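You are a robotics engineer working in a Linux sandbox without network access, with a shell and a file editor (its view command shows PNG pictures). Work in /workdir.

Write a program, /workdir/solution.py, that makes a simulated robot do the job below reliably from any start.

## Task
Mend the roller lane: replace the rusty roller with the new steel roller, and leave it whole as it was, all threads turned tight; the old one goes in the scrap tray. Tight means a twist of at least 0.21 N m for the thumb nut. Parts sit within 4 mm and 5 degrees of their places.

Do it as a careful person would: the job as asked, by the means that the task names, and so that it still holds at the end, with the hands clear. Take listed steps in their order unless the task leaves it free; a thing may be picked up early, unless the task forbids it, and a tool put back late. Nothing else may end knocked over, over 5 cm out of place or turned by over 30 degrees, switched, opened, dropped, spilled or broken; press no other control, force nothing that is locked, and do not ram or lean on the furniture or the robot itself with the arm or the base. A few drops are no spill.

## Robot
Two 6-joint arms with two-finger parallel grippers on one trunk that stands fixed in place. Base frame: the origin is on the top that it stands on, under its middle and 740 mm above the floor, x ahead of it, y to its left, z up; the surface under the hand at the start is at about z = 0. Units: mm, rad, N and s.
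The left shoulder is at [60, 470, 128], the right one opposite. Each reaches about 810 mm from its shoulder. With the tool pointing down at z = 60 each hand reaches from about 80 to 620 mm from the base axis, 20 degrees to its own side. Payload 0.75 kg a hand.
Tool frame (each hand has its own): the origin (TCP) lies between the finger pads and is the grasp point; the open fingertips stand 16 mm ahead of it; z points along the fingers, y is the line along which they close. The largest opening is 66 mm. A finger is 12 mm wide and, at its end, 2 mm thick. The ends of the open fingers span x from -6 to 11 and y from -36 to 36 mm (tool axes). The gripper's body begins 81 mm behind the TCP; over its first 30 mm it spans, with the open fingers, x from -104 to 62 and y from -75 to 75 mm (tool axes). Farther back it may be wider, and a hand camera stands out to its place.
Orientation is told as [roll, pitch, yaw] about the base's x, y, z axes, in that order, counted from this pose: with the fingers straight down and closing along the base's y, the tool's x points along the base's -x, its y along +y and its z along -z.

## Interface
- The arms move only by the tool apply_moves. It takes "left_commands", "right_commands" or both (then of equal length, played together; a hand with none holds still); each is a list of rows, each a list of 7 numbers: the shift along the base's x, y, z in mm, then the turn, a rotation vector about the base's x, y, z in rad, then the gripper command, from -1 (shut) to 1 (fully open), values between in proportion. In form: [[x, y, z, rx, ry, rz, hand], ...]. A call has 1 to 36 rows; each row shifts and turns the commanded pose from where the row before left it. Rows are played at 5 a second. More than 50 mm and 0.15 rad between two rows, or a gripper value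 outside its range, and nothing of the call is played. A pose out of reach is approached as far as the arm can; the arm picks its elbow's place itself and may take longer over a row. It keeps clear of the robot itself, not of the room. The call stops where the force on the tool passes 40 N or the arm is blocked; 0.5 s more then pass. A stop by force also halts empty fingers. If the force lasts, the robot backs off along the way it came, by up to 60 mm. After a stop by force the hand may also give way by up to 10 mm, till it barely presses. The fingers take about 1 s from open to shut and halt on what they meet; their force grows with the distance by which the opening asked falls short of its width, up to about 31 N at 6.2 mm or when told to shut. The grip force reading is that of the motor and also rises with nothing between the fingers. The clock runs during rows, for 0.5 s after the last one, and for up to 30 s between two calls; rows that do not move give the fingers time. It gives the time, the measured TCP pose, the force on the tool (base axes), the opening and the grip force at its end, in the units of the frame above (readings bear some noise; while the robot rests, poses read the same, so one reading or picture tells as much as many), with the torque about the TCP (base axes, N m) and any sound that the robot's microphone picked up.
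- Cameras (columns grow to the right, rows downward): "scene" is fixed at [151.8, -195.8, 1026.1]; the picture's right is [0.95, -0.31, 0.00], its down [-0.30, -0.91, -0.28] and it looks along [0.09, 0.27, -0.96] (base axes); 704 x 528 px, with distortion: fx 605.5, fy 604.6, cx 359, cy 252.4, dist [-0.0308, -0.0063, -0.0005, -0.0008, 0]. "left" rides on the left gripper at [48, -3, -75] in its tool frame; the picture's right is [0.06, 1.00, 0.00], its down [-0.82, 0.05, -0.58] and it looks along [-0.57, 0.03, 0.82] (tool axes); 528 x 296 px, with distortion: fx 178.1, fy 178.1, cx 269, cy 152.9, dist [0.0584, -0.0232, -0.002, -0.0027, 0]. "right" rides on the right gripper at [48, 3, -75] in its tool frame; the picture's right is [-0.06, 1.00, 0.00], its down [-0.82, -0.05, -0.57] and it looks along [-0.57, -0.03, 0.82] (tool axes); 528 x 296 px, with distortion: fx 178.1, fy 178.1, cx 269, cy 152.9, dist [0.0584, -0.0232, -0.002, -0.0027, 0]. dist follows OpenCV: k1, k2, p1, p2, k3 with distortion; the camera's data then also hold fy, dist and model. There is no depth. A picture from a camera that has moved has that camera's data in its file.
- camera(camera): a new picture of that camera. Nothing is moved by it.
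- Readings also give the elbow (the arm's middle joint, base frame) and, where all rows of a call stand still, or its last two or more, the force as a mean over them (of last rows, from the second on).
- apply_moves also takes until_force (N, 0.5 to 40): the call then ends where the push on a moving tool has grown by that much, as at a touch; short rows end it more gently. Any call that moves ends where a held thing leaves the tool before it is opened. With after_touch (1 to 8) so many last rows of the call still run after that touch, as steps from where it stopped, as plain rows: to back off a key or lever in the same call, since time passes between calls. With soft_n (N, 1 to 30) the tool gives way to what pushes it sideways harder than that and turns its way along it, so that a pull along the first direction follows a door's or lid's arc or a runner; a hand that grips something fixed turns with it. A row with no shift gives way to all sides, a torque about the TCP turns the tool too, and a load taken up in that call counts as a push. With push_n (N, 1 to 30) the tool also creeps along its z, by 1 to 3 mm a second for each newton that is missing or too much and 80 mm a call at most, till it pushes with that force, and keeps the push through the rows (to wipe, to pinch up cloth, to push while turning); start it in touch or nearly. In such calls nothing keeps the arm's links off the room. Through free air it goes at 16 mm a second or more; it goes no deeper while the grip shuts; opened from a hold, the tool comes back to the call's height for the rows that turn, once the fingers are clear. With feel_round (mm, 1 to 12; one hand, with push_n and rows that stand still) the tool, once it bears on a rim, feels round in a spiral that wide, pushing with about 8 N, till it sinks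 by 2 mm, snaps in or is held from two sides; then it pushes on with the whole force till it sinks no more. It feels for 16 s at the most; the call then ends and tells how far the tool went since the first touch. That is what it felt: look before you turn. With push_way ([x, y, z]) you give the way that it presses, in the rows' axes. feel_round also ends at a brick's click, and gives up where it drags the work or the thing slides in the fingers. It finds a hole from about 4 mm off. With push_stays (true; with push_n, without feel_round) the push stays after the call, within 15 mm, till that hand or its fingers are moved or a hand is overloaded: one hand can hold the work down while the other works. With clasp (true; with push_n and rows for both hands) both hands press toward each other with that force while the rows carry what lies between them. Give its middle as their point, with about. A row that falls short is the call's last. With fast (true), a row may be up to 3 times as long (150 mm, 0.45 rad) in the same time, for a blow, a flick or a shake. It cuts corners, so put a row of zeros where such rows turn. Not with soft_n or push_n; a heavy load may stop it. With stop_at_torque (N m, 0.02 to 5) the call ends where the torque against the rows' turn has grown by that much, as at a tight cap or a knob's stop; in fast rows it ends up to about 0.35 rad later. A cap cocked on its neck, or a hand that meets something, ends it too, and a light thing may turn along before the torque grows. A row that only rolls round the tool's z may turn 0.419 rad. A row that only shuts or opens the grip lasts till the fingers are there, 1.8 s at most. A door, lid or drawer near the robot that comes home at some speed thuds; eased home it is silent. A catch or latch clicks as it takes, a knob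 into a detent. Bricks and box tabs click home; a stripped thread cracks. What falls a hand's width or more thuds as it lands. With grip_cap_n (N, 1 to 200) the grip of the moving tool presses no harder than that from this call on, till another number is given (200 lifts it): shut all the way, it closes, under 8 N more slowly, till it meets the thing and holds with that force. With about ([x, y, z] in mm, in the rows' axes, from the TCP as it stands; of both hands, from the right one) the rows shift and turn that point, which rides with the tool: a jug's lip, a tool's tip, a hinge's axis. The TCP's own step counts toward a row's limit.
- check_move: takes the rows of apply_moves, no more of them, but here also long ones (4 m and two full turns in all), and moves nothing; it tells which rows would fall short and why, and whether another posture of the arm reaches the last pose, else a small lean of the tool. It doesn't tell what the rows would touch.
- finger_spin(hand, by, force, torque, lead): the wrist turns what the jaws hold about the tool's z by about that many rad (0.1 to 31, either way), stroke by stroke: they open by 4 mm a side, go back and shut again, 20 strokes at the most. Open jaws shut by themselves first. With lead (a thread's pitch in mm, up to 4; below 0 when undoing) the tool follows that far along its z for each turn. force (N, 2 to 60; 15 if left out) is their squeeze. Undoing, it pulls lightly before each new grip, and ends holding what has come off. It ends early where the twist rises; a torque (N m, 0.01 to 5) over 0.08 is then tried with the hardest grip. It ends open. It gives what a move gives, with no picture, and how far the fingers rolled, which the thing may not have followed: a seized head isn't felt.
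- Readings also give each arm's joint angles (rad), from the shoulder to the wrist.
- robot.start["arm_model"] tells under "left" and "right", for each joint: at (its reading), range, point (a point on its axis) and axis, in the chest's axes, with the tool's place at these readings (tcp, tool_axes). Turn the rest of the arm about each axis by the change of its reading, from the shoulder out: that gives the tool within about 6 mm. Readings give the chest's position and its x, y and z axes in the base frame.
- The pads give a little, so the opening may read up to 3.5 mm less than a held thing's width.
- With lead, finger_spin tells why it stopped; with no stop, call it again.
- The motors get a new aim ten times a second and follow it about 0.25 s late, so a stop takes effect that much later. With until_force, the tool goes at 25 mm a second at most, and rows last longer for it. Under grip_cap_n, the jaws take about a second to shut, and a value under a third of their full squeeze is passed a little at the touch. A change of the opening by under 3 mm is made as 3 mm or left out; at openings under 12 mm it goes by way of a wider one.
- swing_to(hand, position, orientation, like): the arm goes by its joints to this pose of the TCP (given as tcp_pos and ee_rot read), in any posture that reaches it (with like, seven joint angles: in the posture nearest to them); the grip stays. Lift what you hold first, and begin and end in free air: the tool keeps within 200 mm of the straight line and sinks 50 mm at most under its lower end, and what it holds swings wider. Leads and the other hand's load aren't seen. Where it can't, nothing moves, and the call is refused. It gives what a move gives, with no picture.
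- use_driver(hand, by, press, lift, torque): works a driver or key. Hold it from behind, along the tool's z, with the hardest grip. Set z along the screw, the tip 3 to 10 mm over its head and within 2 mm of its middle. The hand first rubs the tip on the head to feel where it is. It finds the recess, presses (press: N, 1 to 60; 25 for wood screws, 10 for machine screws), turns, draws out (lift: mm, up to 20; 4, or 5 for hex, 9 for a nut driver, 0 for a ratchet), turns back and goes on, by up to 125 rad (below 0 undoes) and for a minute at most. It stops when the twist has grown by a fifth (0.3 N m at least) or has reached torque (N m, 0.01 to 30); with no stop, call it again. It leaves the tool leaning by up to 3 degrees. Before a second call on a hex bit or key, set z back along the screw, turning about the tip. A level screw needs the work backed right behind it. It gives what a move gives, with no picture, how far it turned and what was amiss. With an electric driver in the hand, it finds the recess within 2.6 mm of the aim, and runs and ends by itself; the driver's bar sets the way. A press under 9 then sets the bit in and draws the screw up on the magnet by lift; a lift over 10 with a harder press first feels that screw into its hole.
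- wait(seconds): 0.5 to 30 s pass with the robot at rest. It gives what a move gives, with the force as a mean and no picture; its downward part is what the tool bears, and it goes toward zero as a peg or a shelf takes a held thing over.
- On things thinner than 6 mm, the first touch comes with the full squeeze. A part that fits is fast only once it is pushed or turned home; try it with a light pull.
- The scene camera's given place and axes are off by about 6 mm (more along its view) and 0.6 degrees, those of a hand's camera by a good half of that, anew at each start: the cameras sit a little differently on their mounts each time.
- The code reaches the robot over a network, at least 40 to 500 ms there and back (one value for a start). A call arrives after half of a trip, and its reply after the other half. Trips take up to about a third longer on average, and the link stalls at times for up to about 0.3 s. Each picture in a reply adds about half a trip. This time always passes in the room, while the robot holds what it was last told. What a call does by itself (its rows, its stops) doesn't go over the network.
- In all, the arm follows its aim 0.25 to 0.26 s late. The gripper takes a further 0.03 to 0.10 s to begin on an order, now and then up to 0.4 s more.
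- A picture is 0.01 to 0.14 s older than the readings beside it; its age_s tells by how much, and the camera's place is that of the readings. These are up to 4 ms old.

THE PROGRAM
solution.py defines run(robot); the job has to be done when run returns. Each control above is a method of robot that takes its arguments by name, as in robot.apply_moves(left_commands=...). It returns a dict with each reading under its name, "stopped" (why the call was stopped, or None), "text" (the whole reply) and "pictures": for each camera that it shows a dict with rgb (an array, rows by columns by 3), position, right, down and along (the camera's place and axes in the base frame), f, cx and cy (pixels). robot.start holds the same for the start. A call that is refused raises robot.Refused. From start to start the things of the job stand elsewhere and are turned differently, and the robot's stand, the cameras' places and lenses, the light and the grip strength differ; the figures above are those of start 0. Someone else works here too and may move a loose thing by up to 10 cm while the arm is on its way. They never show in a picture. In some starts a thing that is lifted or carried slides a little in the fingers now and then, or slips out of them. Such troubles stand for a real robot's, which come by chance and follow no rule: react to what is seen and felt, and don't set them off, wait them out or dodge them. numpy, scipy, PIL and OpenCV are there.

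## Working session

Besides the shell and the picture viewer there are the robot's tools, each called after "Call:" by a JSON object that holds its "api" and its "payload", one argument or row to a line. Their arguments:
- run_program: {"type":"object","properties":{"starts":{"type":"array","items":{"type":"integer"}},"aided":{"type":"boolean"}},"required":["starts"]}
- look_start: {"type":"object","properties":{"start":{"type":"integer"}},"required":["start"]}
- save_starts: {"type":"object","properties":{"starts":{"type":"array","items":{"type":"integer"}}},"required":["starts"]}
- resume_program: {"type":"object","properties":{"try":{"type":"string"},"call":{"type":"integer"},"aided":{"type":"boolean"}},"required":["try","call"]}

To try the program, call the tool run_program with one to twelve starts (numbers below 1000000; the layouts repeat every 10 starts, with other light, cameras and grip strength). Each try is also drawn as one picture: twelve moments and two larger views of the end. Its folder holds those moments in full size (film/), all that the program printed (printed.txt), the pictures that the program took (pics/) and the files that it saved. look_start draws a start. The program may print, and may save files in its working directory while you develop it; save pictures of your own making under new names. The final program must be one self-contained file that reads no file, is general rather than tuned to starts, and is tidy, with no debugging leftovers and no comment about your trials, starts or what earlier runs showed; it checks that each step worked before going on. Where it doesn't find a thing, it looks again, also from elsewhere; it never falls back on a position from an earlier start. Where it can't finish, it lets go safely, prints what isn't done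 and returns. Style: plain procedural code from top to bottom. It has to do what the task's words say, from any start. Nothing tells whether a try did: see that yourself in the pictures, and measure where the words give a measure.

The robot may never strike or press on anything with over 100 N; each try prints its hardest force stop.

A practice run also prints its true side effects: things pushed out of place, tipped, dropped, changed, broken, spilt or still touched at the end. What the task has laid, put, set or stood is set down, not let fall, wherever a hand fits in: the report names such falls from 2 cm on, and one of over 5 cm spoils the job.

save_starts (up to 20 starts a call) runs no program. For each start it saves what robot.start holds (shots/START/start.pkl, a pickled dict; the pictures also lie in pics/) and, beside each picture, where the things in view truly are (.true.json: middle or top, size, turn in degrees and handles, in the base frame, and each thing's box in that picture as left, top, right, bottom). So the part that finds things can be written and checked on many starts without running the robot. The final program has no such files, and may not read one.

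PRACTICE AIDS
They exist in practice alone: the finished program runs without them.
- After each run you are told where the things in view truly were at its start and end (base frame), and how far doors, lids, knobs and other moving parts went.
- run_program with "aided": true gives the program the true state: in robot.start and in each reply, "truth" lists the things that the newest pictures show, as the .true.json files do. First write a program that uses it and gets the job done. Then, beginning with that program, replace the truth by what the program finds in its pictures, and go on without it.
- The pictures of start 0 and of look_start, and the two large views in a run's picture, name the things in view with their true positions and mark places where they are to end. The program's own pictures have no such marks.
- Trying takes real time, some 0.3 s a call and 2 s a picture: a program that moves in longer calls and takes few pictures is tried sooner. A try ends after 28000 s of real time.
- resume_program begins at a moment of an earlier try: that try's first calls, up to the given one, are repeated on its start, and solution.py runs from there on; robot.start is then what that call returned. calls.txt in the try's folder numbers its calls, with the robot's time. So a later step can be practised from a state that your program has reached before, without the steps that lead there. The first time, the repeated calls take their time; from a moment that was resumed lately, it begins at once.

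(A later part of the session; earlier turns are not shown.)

```bash
cd /workdir; cat src/f_bench.py
```

```text
# ---------------------------------------------------------------- the room
# The room is a dict with the arms, the things and two maps: where bare bench has been seen,
# and where the air has been seen to be open at the height at which parts are carried.

CELL = 5.0
GRID = np.dstack(np.meshgrid(np.arange(-200, 900, CELL), np.arange(-900, 1000, CELL)))
CRUISE, CARRIED = 150.0, 125.0
MATCH = {"lane": 0.05, "tray": 0.4, "roller": 0.25, "bar": 0.25, "nut": 0.25}


def make_room(robot):
    stacks = [[make_nut(side + " thumb nut", flat(0, y, 96)), make_bar(side + " guide rail", 26, YELLOW, flat(0, y, 75)),
               make_bar(side + " keeper bar", 12, GREY, flat(0, y, 56))] for side, y in (("far", SIDE_Y), ("near", -SIDE_Y))]
    rollers = [make_roller("steel roller", STEEL, flat(x, 0, AXLE_Z, np.pi / 2)) for x in SLOTS]
    room = {"robot": robot, "arms": [make_arm(robot, hand) for hand in ("left", "right")],
            "lane": make_thing("lane", [shape(frame_solids(), kind="lane")]),
            "tray": make_thing("scrap tray", [shape(tray_solids(), kind="tray")]),
            "cradle": make_thing("cradle", [shape([box((0, 0, 0), (140, 60, 26), BENCH)], kind="cradle")]),
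            "spare": make_roller("new roller", STEEL), "stacks": stacks, "rollers": rollers,
            "gains": white_balance(robot.start["pictures"]["scene"]),
            "bare": np.zeros(GRID.shape[:2], bool), "open": np.zeros(GRID.shape[:2], bool)}
    rebuild(room)
    return room


def parts_of(room):
    return room["stacks"][0] + room["stacks"][1] + room["rollers"] + [room["spare"]]


def rebuild(room):
    """Renews the lane's body from the parts that sit in it."""
    seated = [part for part in parts_of(room) if part["place"] is not None]
    room["lane"]["body"] = make_body(frame_solids() + [s for part in seated for s in placed(part["body"]["solids"], part["place"])])


def position(room, thing):
    return thing["at"] if thing["place"] is None else room["lane"]["at"] @ thing["place"]


def lying_about(room, but=None):
    """The things that are known to stand on the bench."""
    held = [arm["held"] for arm in room["arms"]] + [but]
    return [thing for thing in [room["lane"], room["tray"], room["cradle"]] + parts_of(room)
            if thing["place"] is None and thing["at"] is not None and not thing["lost"] and not any(thing is other for other in held)]


def scrapped(room, part):
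    """Whether this is the rusty roller, and it lies on the tray's floor."""
    return part is room["rusty"] and (np.abs(apply(inv(room["tray"]["at"]), position(room, part)[:3, 3])) < [40, 40, 9]).all()


def lose(room, part, why):
    """Notes that a part is not where it was thought to be, and gives up the step."""
    part["at"], part["place"], part["lost"] = position(room, part), None, True
    rebuild(room)
    raise Trouble(f"the {part['name']} {why}")


def covered(things, margin):
    mask = np.zeros(GRID.shape[:2], bool)
    for thing in things:
        local = (GRID - thing["at"][:2, 3]) @ thing["at"][:2, :2]
        mask |= (np.abs(local) < thing["half"][:2] + margin).all(2)
    return mask


def map_bench(room, view):
    bench = cv2.medianBlur(np.uint8(view["maps"][BENCH] > 0.5), 7).astype(np.float32)
    close = norm(GRID - view["T"][:2, 3], axis=2) < 1.5 * view["T"][2, 3]
    for name, height in (("bare", 0.0), ("open", CARRIED)):
        value, shown = from_above(view, bench, GRID, height)
        room[name] |= cv2.morphologyEx(np.uint8((value * shown > 0.5) & close), cv2.MORPH_OPEN, np.ones((5, 5), np.uint8)) > 0


def tall_things(room):
    """Where something may stand higher than parts are carried."""
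    unknown = ~(room["open"] | covered(lying_about(room), 25))
    tall = cv2.morphologyEx(np.uint8(unknown), cv2.MORPH_OPEN, np.ones((15, 15), np.uint8)) > 0
    for centre in [np.zeros(2)] + [arm["shoulder"] for arm in room["arms"]]:
        tall |= norm(GRID - centre, axis=2) < 90
    return tall


def on_map(values, points):
    column, row = np.moveaxis(np.round((np.asarray(points)[..., :2] - GRID[0, 0]) / CELL).astype(int), -1, 0)
    return values[np.clip(row, 0, values.shape[0] - 1), np.clip(column, 0, values.shape[1] - 1)]


# ---------------------------------------------------------------- getting about

def intrusion(arm, depth, path):
    """How deep the fingers and what they hold get into a map's obstacles along a path."""
    points = np.array([[0, 0, 0], [30, 30, 0], [30, -30, 0], [-30, 30, 0], [-30, -30, 0]])
    if arm["held"]:
        points = np.vstack([points, apply(arm["in_hand"], np.outer(np.linspace(-1.1, 1.1, 9), [arm["held"]["half"][0], 0, 0]))])
    return max(on_map(depth, apply(true_forward(arm, q)[0], points)).max() for q in path)


def tucked(arm, T, q):
    """The joint angles that draw a pose in toward the shoulder, with the wrist as at q."""
    out = T[:2, 3] - arm["shoulder"]
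    inner = posture(arm, flat(*(arm["shoulder"] + 290 * out / norm(out)), max(T[2, 3], 190)) @ POINT_DOWN)
    return np.r_[inner[:5], q[5]]


def rise(arm):
    if where(arm)[2, 3] < CRUISE - 8:
        line(arm, backed(where(arm), CRUISE), 12)


def travel(room, arm, goal):
    """Rises to the cruising height and swings to a pose, round tall things if need be."""
    rise(arm)
    first, last = arm["q"], posture(arm, goal)
    if last is None:
        raise Trouble(f"a place is out of the {arm['hand']} arm's reach")
    depth = depth_in(tall_things(room), CELL)
    path = route(arm, first, last)
    if intrusion(arm, depth, path) > intrusion(arm, depth, [first, last]) + 10:
        stops = [first, tucked(arm, where(arm), first), tucked(arm, goal, last), last]
        detour = [q for a, b in zip(stops, stops[1:]) for q in route(arm, a, b)]
        path = min(path, detour, key=lambda way: intrusion(arm, depth, way))
    follow(arm, path)


def facing(arm, bearing, radius, height):
    """The pose at this bearing and distance from the shoulder from which the camera looks outward."""
    return flat(*arm["shoulder"], height, bearing * np.sign(arm["shoulder"][1])) @ pose((radius, 0, 0)) @ POINT_DOWN


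def rest(room, arm):
    goal = facing(arm, 80 * DEG, 260, np.clip(where(arm)[2, 3], 240, 300))
    if norm(gap(goal, where(arm))[:3]) > 40:
        travel(room, arm, goal)


def vantages(room, arm, at):
    """Poses from which the hand camera sees a thing well: across it from above, then aslant."""
    out = at[:2, 3] - arm["shoulder"]
    bearing = np.arctan2(out[1], out[0])
    across = bearing + wrap(yaw_of(at) + np.pi / 2 - bearing, np.pi)
    depth = depth_in(tall_things(room), CELL)
    poses = []
    for yaw, distance in ((across, 25), (bearing + 1, 90), (bearing - 1, 90), (bearing, 140)):
        stand = out - distance * np.array([np.cos(yaw), np.sin(yaw)])
        stand *= np.clip(norm(stand), 200, 515) / norm(stand)
        T = flat(*(arm["shoulder"] + stand), 200, yaw) @ POINT_DOWN
        if posture(arm, T) is not None:
            poses.append(T)
    return sorted(poses, key=lambda T: on_map(depth, T[:3, 3]) > 30)


# ---------------------------------------------------------------- finding things

def check_hold(room, arm, view):
    """Measures how the part sits in the fingers."""
    part, eye = arm["held"], inv(arm["mount"])
    behind = [(thing["body"], inv(view["T"]) @ thing["at"]) for thing in lying_about(room)]
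    spread = {"nut": [2, 0.7, 2, 0.02, 0.05, 1e-4], "roller": [3, 0.7, 2, 1e-4, 0.07, 0.012], "bar": [3, 0.7, 3, 0.017, 0.07, 0.012]}
    pivot = eye @ pose(arm["in_hand"][:3, 3])
    result = fit(view, part["body"], eye @ arm["in_hand"], pivot, spread[part["kind"]], behind)
    if result["share"] > part["share"]:
        arm["in_hand"] = arm["mount"] @ result["T"]
    return result["share"] > part["share"]


def take_view(room, arm):
    """A hand's picture. What the hand holds is measured in it, and then left out like the fingers."""
    view = make_view(arm["robot"].camera(camera=arm["hand"])["pictures"][arm["hand"]], arm["gains"])
    view["T"] = where(arm) @ arm["mount"]
    hide_fingers(view, arm["mount"], float(reading(arm, "opening")))
    if arm["held"]:
        check_hold(room, arm, view)
        hide_body(view, arm["held"]["body"], inv(arm["mount"]) @ arm["in_hand"])
    return view


def turns_of(thing):
    return [0.0] if thing["kind"] == "nut" else np.arange(-90, 90, 4) * DEG


def spot_in(room, view, thing, near, radius):
    """Where a thing seems to be in a picture, within the arms' reach and not in some other thing's place. Or None."""
    barred = covered([other for other in lying_about(room, thing) if other["kind"] in ("lane", "tray", thing["kind"])], 10)
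    barred |= np.all([norm(GRID - arm["shoulder"], axis=2) > 630 for arm in room["arms"]], 0)
    at, score = search(view, thing, near, radius, turns_of(thing), lambda places: on_map(barred, places))
    return at if score > MATCH[thing["kind"]] else None


def sight(room, arm, view, thing):
    """Searches a hand's picture for a thing near where it was, and learns its pose. Returns whether it is there."""
    guess = spot_in(room, view, thing, thing["at"], 140)
    if guess is None:
        return False
    moved = np.abs(gap(guess, thing["at"]))
    if norm(moved[:2]) > 45 or moved[5] > 12 * DEG:
        trial, doubt = dict(thing, at=guess), (15, 0, 0.1)
    else:
        trial, doubt = dict(thing), (max(1.0, 0.3 * norm(moved[:2])), 0, 0.005 + 0.3 * moved[5])
    if not locate(arm, view, trial, doubt, guess):
        return False
    thing["at"] = trial["at"]
    return True


def inspect(room, arm, thing, wanted=1):
    """Looks at a thing from one place after another, till it has been seen so often. Returns whether it was seen."""
    count = 0
    set_grip(arm, 0 if arm["held"] else FULL_OPENING)
    for vantage in vantages(room, arm, thing["at"]):
        travel(room, arm, vantage)
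        view = take_view(room, arm)
        if sight(room, arm, view, thing):
            map_bench(room, view)
            count += 1
        if count == wanted:
            break
    return count > 0


def scene_view(room):
    """A picture of the scene camera. Once the lane is known, it tells the camera's true pose."""
    view = make_view(room["robot"].camera(camera="scene")["pictures"]["scene"], room["gains"])
    view["T"] = room.get("scene pose", view["T"])
    return view


def overviews(room):
    """Pictures of the whole bench: from the scene camera with the arms out of its way, then from the hands."""
    for arm in room["arms"]:
        rest(room, arm)
    yield scene_view(room)
    for arm in room["arms"]:
        for bearing in (-70, -35, 0, 45):
            travel(room, arm, facing(arm, bearing * DEG, 300, 230))
            yield take_view(room, arm)
        rest(room, arm)


def nearest_arm(room, T):
    return min(room["arms"], key=lambda arm: norm(T[:2, 3] - arm["shoulder"]))


def other_arm(room, arm):
    return room["arms"][arm is room["arms"][0]]


def hunt(room, thing, height, yaw=0.0, wanted=1):
    """Looks for a thing all over the bench, and makes sure of it from close by."""
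    for view in overviews(room):
        map_bench(room, view)
        thing["at"] = spot_in(room, view, thing, flat(300, 100, height, yaw), 650)
        if thing["at"] is not None:
            arm = nearest_arm(room, thing["at"])
            rest(room, other_arm(room, arm))
            if inspect(room, arm, thing, wanted):
                return
    raise Trouble(f"the {thing['name']} cannot be found")


def rust_on_rollers(room, view):
    """How rusty each of the lane's rollers looks."""
    points = np.array([[(x, y, AXLE_Z + 8) for y in np.linspace(-45, 45, 10)] for x in SLOTS])
    pixels = project(view, apply(inv(view["T"]) @ room["lane"]["at"], points))
    return (sample(view["maps"][RUST], pixels) * usable(view, pixels)).mean(1)


def find_lane(room):
    """Finds the lane and its rusty roller, which does not show on the model's steel ones."""
    lane = room["lane"]
    for view in overviews(room):
        lane["at"] = spot_in(room, view, lane, flat(300, 100, 0, -np.pi / 2), 650)
        if lane["at"] is None:
            continue
        T = inv(view["T"]) @ lane["at"]
        result = fit(view, lane["body"], T, T, [15, 15, 9, 0.01, 0.01, 0.07], reaches=(8, 5, 4, 3))
        lane["at"] = levelled(view["T"] @ result["T"])
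        lane["at"][2, 3] = 0
        view["T"] = lane["at"] @ inv(result["T"])
        rust = rust_on_rollers(room, view)
        if result["share"] > 0.4 and rust.max() > np.sort(rust)[-2] + 0.15:
            if view["free"].all():
                room["scene pose"] = view["T"]
            map_bench(room, view)
            return int(rust.argmax())
    raise Trouble("the lane with its rusty roller cannot be found")


def survey(room):
    """Finds the lane, the tray and the spare, learns the arms' errors on them, and maps the free bench."""
    slot = find_lane(room)
    room["rusty"] = room["rollers"][slot] = make_roller("rusty roller", RUST, room["rollers"][slot]["home"])
    room["spare"]["home"] = room["rusty"]["home"]
    rebuild(room)
    arm = room["worker"] = nearest_arm(room, room["lane"]["at"])
    if not inspect(room, arm, room["lane"], 3):
        hunt(room, room["lane"], 0.0, yaw_of(room["lane"]["at"]), 3)
    for bearing in (-15, 20, 55):
        travel(room, arm, facing(arm, bearing * DEG, 330, 260))
        view = take_view(room, arm)
        locate(arm, view, room["lane"], (0.5, 0, 0.002))
        map_bench(room, view)
    hunt(room, room["tray"], 17.5, wanted=3)
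    hunt(room, room["spare"], 30.0)
    room["cradle"]["at"] = room["spare"]["at"]
    rest(room, other_arm(room, arm))


def free_spot(room, part, arms, reserved, margin):
    """A pose on bare bench for a part, that these arms reach, and near to where the part is. Or None.

    Places well within reach and well away from tall things come first.
    """
    arm, source = arms[0], position(room, part)
    tall = tall_things(room)
    space = depth_in(room["bare"] & ~covered(lying_about(room, part) + reserved, 0), CELL)
    headroom = depth_in(~tall, CELL)
    good = (headroom > 2 * margin) & (depth_in(~covered([room["lane"]], 0), CELL) > 25 + margin)
    risk = np.maximum(180 - headroom, 0) * (len(arms) == 1)
    for other in arms:
        out = GRID - other["shoulder"]
        risk += np.maximum(np.abs(norm(out, axis=2) - 370) - 85, 0)
        past_trunk = np.clip(-out @ other["shoulder"] / (norm(out, axis=2) ** 2 + 1), 0, 1)
        good &= np.abs(norm(out, axis=2) - 410) < (210 if len(arms) > 1 else 145)
        good &= norm(other["shoulder"] + past_trunk[..., None] * out, axis=2) > 135
    places = GRID[::2, ::2][good[::2, ::2]]
    start = arm["q"] if arm["held"] is part else posture(arm, backed(tool_pose(arm, part, source, reach(arm, part, source)), CRUISE))
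    out, source_out = places - arm["shoulder"], source[:2, 3] - arm["shoulder"]
    swing = np.arctan2(out[:, 1], out[:, 0]) - np.arctan2(source_out[1], source_out[0])
    choices = []
    for yaw in [0.0] if part["kind"] == "nut" else np.arange(0, 360, 10) * DEG:
        along = np.outer(np.linspace(-1, 1, 21) * max(part["half"][0] - part["half"][1] - 10, 0), [np.cos(yaw), np.sin(yaw)])
        clearance = on_map(space, places[:, None] + along).min(1) - part["half"][1]
        turn = np.abs(wrap(yaw - yaw_of(source) - swing))
        cost = norm(places - source[:2, 3], axis=1) + turn * {"nut": 0, "roller": 15, "bar": 50}[part["kind"]]
        cost += on_map(risk, places) * (6 if len(arms) == 1 else 2)
        choices += [(cost[k], *places[k], yaw) for k in np.flatnonzero(clearance > margin)]
    depth, best = depth_in(tall, CELL), (np.inf, None)
    for cost, x, y, yaw in sorted(choices)[:900:3]:
        at = flat(x, y, part["half"][2], yaw)
        if cost > best[0]:
            break
        twists = [twist_for(other, part, at) for other in arms]
        if all(twist is not None for twist in twists):
            loaded = dict(arm, held=part, in_hand=inv(part["hold"] @ POINT_DOWN))
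            end = posture(arm, backed(tool_pose(arm, part, at, twists[0]), CRUISE))
            excess = intrusion(loaded, depth, route(arm, start, end)) - intrusion(loaded, depth, [start])
            best = min(best, (cost + 10 * max(excess - 10, 0), at), key=lambda choice: choice[0])
    return best[1]


def share_bench(room, parts, arms):
    """Gives each part a spot of its own, the long ones first, with as much room round it as there is."""
    for margin in (45, 37, 30, 24):
        for part in parts:
            part["spot"] = None
        for part in sorted(parts, key=lambda part: -part["half"][0]):
            reserved = [dict(other, at=other["spot"]) for other in parts_of(room) if other["spot"] is not None]
            part["spot"] = free_spot(room, part, arms, reserved, margin)
        if all(part["spot"] is not None for part in parts):
            break
```

```bash
cd /workdir; cat src/g_parts.py src/h_nut.py src/y_run.py
```

```text
# ---------------------------------------------------------------- handling parts

def tool_pose(arm, part, at, twist):
    """The tool's pose when it holds a part that is at this pose, with the hold it has or is to take."""
    return at @ twist @ (inv(arm["in_hand"]) if arm["held"] is part else part["hold"] @ POINT_DOWN)


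def twist_for(arm, part, at):
    """How to turn the grip about a part's axes of symmetry so that the arm reaches it. None if it cannot."""
    out = at[:2, 3] - arm["shoulder"]
    outward = wrap(np.arctan2(out[1], out[0]) - yaw_of(at))
    yaws = [outward] if part["kind"] == "nut" else [0.0, np.pi]
    if part["kind"] == "roller" and arm["held"] is not part and abs(outward) > np.pi / 2:
        yaws.reverse()
    for lean in np.array([0, 6, -6, 12, -12] if part["kind"] == "roller" else [0]) * DEG:
        for yaw in yaws:
            twist = flat(0, 0, 0, yaw) @ pose(turn=(lean, 0, 0))
            T = tool_pose(arm, part, at, twist)
            postures = [posture(arm, T), posture(arm, backed(T, CRUISE + 10))]
            if all(q is not None and abs(q[5]) < 2.7 for q in postures):
                return twist
    return None


def reach(arm, part, at):
    twist = twist_for(arm, part, at)
    if twist is None:
        raise Trouble(f"the {part['name']}'s place is out of the {arm['hand']} arm's reach")
    return twist


def look(room, arm, thing):
    """Corrects the arm and the hold from a picture of a thing. Returns whether the thing is where it should be."""
    view = take_view(room, arm)
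    if thing["place"] is not None or thing["kind"] == "lane":
        return locate(arm, view, room["lane"], (0.5, 0, 0.002))
    return locate(arm, view, thing, (3, 0, 0.02))


def find_again(room, arm, thing):
    """Finds a thing that may not be where it was. A part that has strayed may lie anyhow, like one that has fallen."""
    thing = room["lane"] if thing["place"] is not None else thing
    before = thing["at"]
    seen = inspect(room, arm, thing)
    if thing["home"] is None:
        if not seen:
            hunt(room, thing, before[2, 3], yaw_of(before))
    elif not seen or norm(gap(thing["at"], before)[:2]) > 35:
        lose(room, thing, "is not where it was")


def approach(room, arm, part):
    """Brings the open fingers round a part, looking at it on the way."""
    if part["kind"] == "nut":
        rise(arm)
        learn_command(arm)
    for _ in range(4):
        twist = reach(arm, part, position(room, part))

        def above(height):
            return tool_pose(arm, part, position(room, part), twist) @ pose((0, 0, -height))

        travel(room, arm, backed(above(0), CRUISE))
        set_grip(arm, part["width"] + part["gap"])
        seen = look(room, arm, part)
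        for height in (35, 0):
            if seen:
                line(arm, above(height), 12)
                seen = look(room, arm, part)
                settle(arm, above(height))
        if seen:
            return
        find_again(room, arm, part)
    lose(room, part, "cannot be seen from close by")


def grip(room, arm, part):
    """Shuts the fingers on a part, checks its width, and notes how it sits in them."""
    if not -5 < set_grip(arm, 0) - part["width"] < 2.5:
        set_grip(arm, part["width"] + part["gap"])
        lose(room, part, "is not between the fingers")
    arm["in_hand"] = inv(where(arm)) @ position(room, part)
    arm["in_hand"][1, 3] = 0
    if part["kind"] != "bar":
        from_behind = part["kind"] == "roller" and arm["in_hand"][0, 0] > 0
        arm["in_hand"][:3, :3] = inv(flat(0, 0, 0, np.pi * from_behind) @ part["hold"] @ POINT_DOWN)[:3, :3]


def lift(room, arm, part, height=CRUISE):
    """Draws a gripped part up and out of wherever it sits."""
    part["at"], part["place"], arm["held"] = position(room, part), None, part
    if part is room["spare"] and norm(gap(part["at"], room["cradle"]["at"])[:3]) < 15:
        room["cradle"]["at"] = part["at"]
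    rebuild(room)
    line(arm, where(arm) @ pose((0, 0, -12)), 4)
    line(arm, backed(where(arm), height), 7)
    take_view(room, arm)


def pick_up(room, arm, part):
    approach(room, arm, part)
    grip(room, arm, part)
    lift(room, arm, part)


def let_go(arm, gap_wanted=None):
    """Opens the fingers round the part, which stays where it is."""
    part = arm["held"]
    ease(arm)
    part["at"], arm["held"] = levelled(where(arm) @ arm["in_hand"]), None
    set_grip(arm, part["width"] + (gap_wanted or part["gap"]))


def set_down(room, arm, at):
    """Sets the part down, by touch, on a level surface."""
    part = arm["held"]
    twist = reach(arm, part, at)
    travel(room, arm, backed(tool_pose(arm, part, at, twist), CRUISE))
    take_view(room, arm)
    goal = tool_pose(arm, part, at, twist)
    line(arm, raised(goal, 30), 12)
    if lower(arm, raised(goal, -12), 3.0) > 12 + 9:
        room["bare"] &= ~covered([dict(part, at=at)], 10)
        raise Trouble(f"something is in the way of the {part['name']}")
    let_go(arm)
    part["at"][2, 3], part["hold"] = at[2, 3], part["shapes"][part["lie"]]["hold"]
    line(arm, where(arm) @ pose((0, 0, -35)), 7)
    if not look(room, arm, part):
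        find_again(room, arm, part)


def put_on_bench(room, arm, arms):
    """Sets the held part down on its spot, or on a new one for these arms if something has come too near that.

    Where the bench has no room between the arms, the old roller changes hands on the new one's empty cradle.
    """
    part = arm["held"]
    if part["spot"] is None or (covered([dict(part, at=part["spot"])], 15) & covered(lying_about(room), 0)).any():
        share_bench(room, [part], arms)
    spot, part["spot"] = part["spot"], None
    if spot is None and part is room["rusty"] and room["spare"]["place"] is not None:
        spot = room["cradle"]["at"]
    if spot is None:
        raise Trouble(f"there is no free place for the {part['name']}")
    set_down(room, arm, spot)


def seat(room, arm, depth):
    """Lowers the part into its home in the lane, till it is this far above it."""
    part, lane = arm["held"], room["lane"]
    entry = (SIDE_TOP if part["kind"] == "roller" else STUD_TOP) - (part["home"][2, 3] - part["half"][2])
    for _ in range(4):
        twist = reach(arm, part, lane["at"] @ part["home"])

        def above(height):
            return raised(tool_pose(arm, part, lane["at"] @ part["home"], twist), height)

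        if norm(gap(above(0), where(arm))[:2]) > 12:
            travel(room, arm, backed(above(0), max(CRUISE, above(entry + 20)[2, 3])))
            if not look(room, arm, lane):
                find_again(room, arm, lane)
                continue
        line(arm, above(entry + 7), 8)
        look(room, arm, lane)
        settle(arm, above(entry + 3.5))
        trim(arm, above(0))
        lower(arm, above(entry - 4.5), 2.0, stiff_wrist=True)
        if work_down(arm, above(0), depth):
            return
        line(arm, above(entry + 10), 5, free=False)
    raise Trouble(f"the {part['name']} does not go into its place")


def offset_seen(room, arm, part, play):
    """How far a part in the lane is from its place, in the lane's axes."""
    view, lane = take_view(room, arm), room["lane"]
    place, part["place"] = part["place"], None
    rebuild(room)
    rest_of_lane, part["place"] = lane["body"], place
    rebuild(room)
    if locate(arm, view, lane, (0.5, 0, 0.002)):
        T = inv(view["T"]) @ lane["at"]
        result = fit(view, part["body"], T @ place, T @ pose(place[:3, 3]), [play, play, 4, 0.01, 0.01, 0.01], [(rest_of_lane, T)])
        if result["share"] > part["share"]:
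            return result["x"][:3]
    lose(room, part, "does not show in its place")


def put_in_lane(room, arm):
    part = arm["held"]
    seat(room, arm, 0.0)
    let_go(arm)
    part["place"] = part["home"]
    rebuild(room)
    line(arm, where(arm) @ pose((0, 0, -40)), 7)
    if norm(offset_seen(room, arm, part, 2.0)) > 4:
        lose(room, part, "does not sit in its place")


# ---------------------------------------------------------------- the thumb nuts

STROKE = 2.7
THREAD = 8.0
TIGHT = 0.21


def set_nut_height(room, nut, height):
    nut["place"] = raised(nut["home"], np.clip(height, 0, THREAD))
    rebuild(room)


def nut_height(nut):
    """How far a nut on its stud is above its seat."""
    return nut["place"][2, 3] - nut["home"][2, 3]


def regrip(room, arm, nut, angle):
    """Opens the fingers, turns the wrist to an angle clear of the rail, looks at the nut and grips it anew."""
    ease(arm)
    set_grip(arm, nut["width"] + nut["gap"])
    line(arm, raised(where(arm), 7 if arm["command"] is not None else 25))
    learn_command(arm)
    roll(arm, angle - wrist(arm))
    set_nut_height(room, nut, nut_height(nut) + offset_seen(room, arm, nut, 0.3)[2])
    at = position(room, nut)
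    goal = tool_pose(arm, nut, at, flat(0, 0, 0, yaw_of(where(arm) @ POINT_DOWN) - yaw_of(at)))
    settle(arm, goal)
    trim(arm, goal, 0.8)
    grip(room, arm, nut)


def turn_nut(room, arm, nut, angle, step, **options):
    """Turns the gripped nut till the wrist is at an angle. Returns why it stopped short, or None."""
    before = wrist(arm)
    stopped = roll(arm, angle - before, step, **options)
    set_nut_height(room, nut, nut_height(nut) + PITCH * (wrist(arm) - before) / (2 * np.pi))
    if not stopped:
        arm["friction"].append(abs(reading(arm, "ft_torque")[2]))
    return stopped


def comes_off(arm):
    """Pulls lightly. A free nut rises with the hand."""
    start = where(arm)
    for asked in np.arange(2.5, 13, 2.5):
        line(arm, raised(start, asked), free=False)
        risen = where(arm)[2, 3] - start[2, 3]
        if risen > 4.5:
            return True
        if asked - risen > 5.5 or reading(arm, "force")[2] < -13:
            break
    ease(arm)
    return False


def unscrew(room, arm, nut):
    approach(room, arm, nut)
    for _ in range(14):
        regrip(room, arm, nut, -STROKE)
        if turn_nut(room, arm, nut, STROKE, 0.4):
            raise Trouble(f"the {nut['name']} does not turn")
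        if nut_height(nut) > THREAD - 0.1 and comes_off(arm):
            return lift(room, arm, nut)
    raise Trouble(f"the {nut['name']} does not come off")


def start_nut(room, arm, nut):
    """Sets the held nut on its stud and gives it the first turn under a light push."""
    seat(room, arm, THREAD)
    arm["held"] = None
    set_nut_height(room, nut, THREAD)
    turn_nut(room, arm, nut, -STROKE, 0.2)


def tighten(arm):
    """Turns on in small steps. Returns whether the twist, less the wrist's own friction, came to be well over tight."""
    friction = np.percentile(arm["friction"], 70)
    twists = []
    while wrist(arm) > -STROKE and (len(twists) < 8 or max(twists) > 0.08):
        roll(arm, -0.05)
        twists.append(reading(arm, "ft_torque")[2] - friction)
        if len(twists) > 2 and min(twists[-2:]) > (1.7 if len(twists) < 30 else 1.35) * TIGHT:
            return True
    return False


def screw_down(room, arm, nut):
    """Runs a nut on its stud down to its seat and tightens it."""
    resisted = False
    for _ in range(20):
        regrip(room, arm, nut, STROKE)
        if resisted and nut_height(nut) < THREAD / 2:
            if tighten(arm):
                return
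            resisted = False
            continue
        if nut_height(nut) > THREAD - 1.0:
            lower(arm, raised(where(arm), -3), 1.5)
        resisted = turn_nut(room, arm, nut, -STROKE, 0.3 if nut_height(nut) > 2.2 else 0.12, stop_at_torque=0.12)
    raise Trouble(f"the {nut['name']} does not come tight")


# ---------------------------------------------------------------- the job

def can_take(room, arm, part):
    """Whether an arm reaches a part. Only the arm that has learnt the lane works on it."""
    return arm is room["worker"] if part["place"] is not None else twist_for(arm, part, part["at"]) is not None


def take(room, arm, part):
    """Gets a part into this arm's fingers. What it cannot reach, the other arm brings to the bench between them."""
    other = other_arm(room, arm)
    if arm["held"] is part:
        return
    if other["held"] is not part and not can_take(room, arm, part):
        if part["place"] is None and not can_take(room, other, part):
            lose(room, part, "lies too far out")
        rest(room, arm)
        pick_up(room, other, part)
    if other["held"] is part:
        put_on_bench(room, other, [other, arm])
    rest(room, other)
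    if part["kind"] == "nut" and part["place"] is not None:
        unscrew(room, arm, part)
        return
    if part["kind"] == "roller" and part["place"] is None:
        find_again(room, arm, part)
    pick_up(room, arm, part)


def lay_aside(room, part):
    arm = room["worker"]
    if part["place"] is not None:
        take(room, arm, part)
    if arm["held"]:
        put_on_bench(room, arm, [arm])


def scrap(room, roller):
    tray = room["tray"]
    arm = nearest_arm(room, tray["at"])
    if not scrapped(room, roller):
        take(room, arm, roller)
        find_again(room, arm, tray)
        set_down(room, arm, tray["at"] @ flat(0, 0, 2.5))
    find_again(room, arm, tray)
    if not scrapped(room, roller):
        lose(room, roller, "is not in the tray")


def refit(room, part):
    take(room, room["worker"], part)
    put_in_lane(room, room["worker"])


def screw_on(room, nut):
    arm = room["worker"]
    if nut["place"] is None:
        take(room, arm, nut)
        start_nut(room, arm, nut)
    else:
        approach(room, arm, nut)
    screw_down(room, arm, nut)
    free_hand(arm)


def free_hand(arm):
    """Opens a hand that carries nothing a little, and raises it."""
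    if not arm["held"] and reading(arm, "opening") < 34:
        set_grip(arm, float(reading(arm, "opening")) + 12)
    rise(arm)


def persist(room, step, part):
    """Does a step of the job, and after trouble takes it up again from how things then stand."""
    for attempt in range(7):
        try:
            if attempt:
                for arm in room["arms"]:
                    free_hand(arm)
            put_right(room, part)
            return step(room, part)
        except (Trouble, np.linalg.LinAlgError, room["robot"].Refused) as trouble:
            print(f"Trouble: {trouble}.")
    raise Trouble("it did not work in seven attempts")


def plan(room):
    """Gives the parts their spots on the bench, and lists the steps of the job."""
    worker, stacks, rusty, spare = room["worker"], room["stacks"], room["rusty"], room["spare"]
    share_bench(room, [rusty], [worker, other_arm(room, worker)])
    aside = stacks[0] + stacks[1] + [rusty] * (rusty["spot"] is None)
    share_bench(room, aside, [worker])
    steps = [(lay_aside, part) for part in aside]
    steps += [(refit, spare), (scrap, rusty)] if aside[-1] is rusty else [(scrap, rusty), (refit, spare)]
    return steps + [(refit, bar) for stack in stacks for bar in stack[:0:-1]] + [(screw_on, stack[0]) for stack in stacks]


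def stand_clear(room, arm):
    """Sets down what a hand still carries, on free bench or else straight below it, and takes the hand away."""
    for last_resort in (False, True):
        try:
            if arm["held"] and last_resort:
                lower(arm, raised(where(arm), -where(arm)[2, 3]), 3.0)
                let_go(arm)
            elif arm["held"]:
                put_on_bench(room, arm, [arm])
            free_hand(arm)
            return rest(room, arm)
        except (Trouble, room["robot"].Refused) as trouble:
            print(f"Trouble: {trouble}.")


def run(robot):
    room, steps = make_room(robot), None
    try:
        survey(room)
        steps = plan(room)
        while steps:
            persist(room, *steps[0])
            steps.pop(0)
    except Exception as trouble:
        print(f"Giving up: {trouble}.")
    for arm in room["arms"]:
        stand_clear(room, arm)
    if steps is None:
        print("Nothing is done: the lane is as it was.")
    elif steps:
        print("Not done: " + ", ".join(f"{step.__name__.replace('_', ' ')} the {part['name']}" for step, part in steps) + ".")
    else:
        print("The lane is mended, and the rusty roller is in the scrap tray.")
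```

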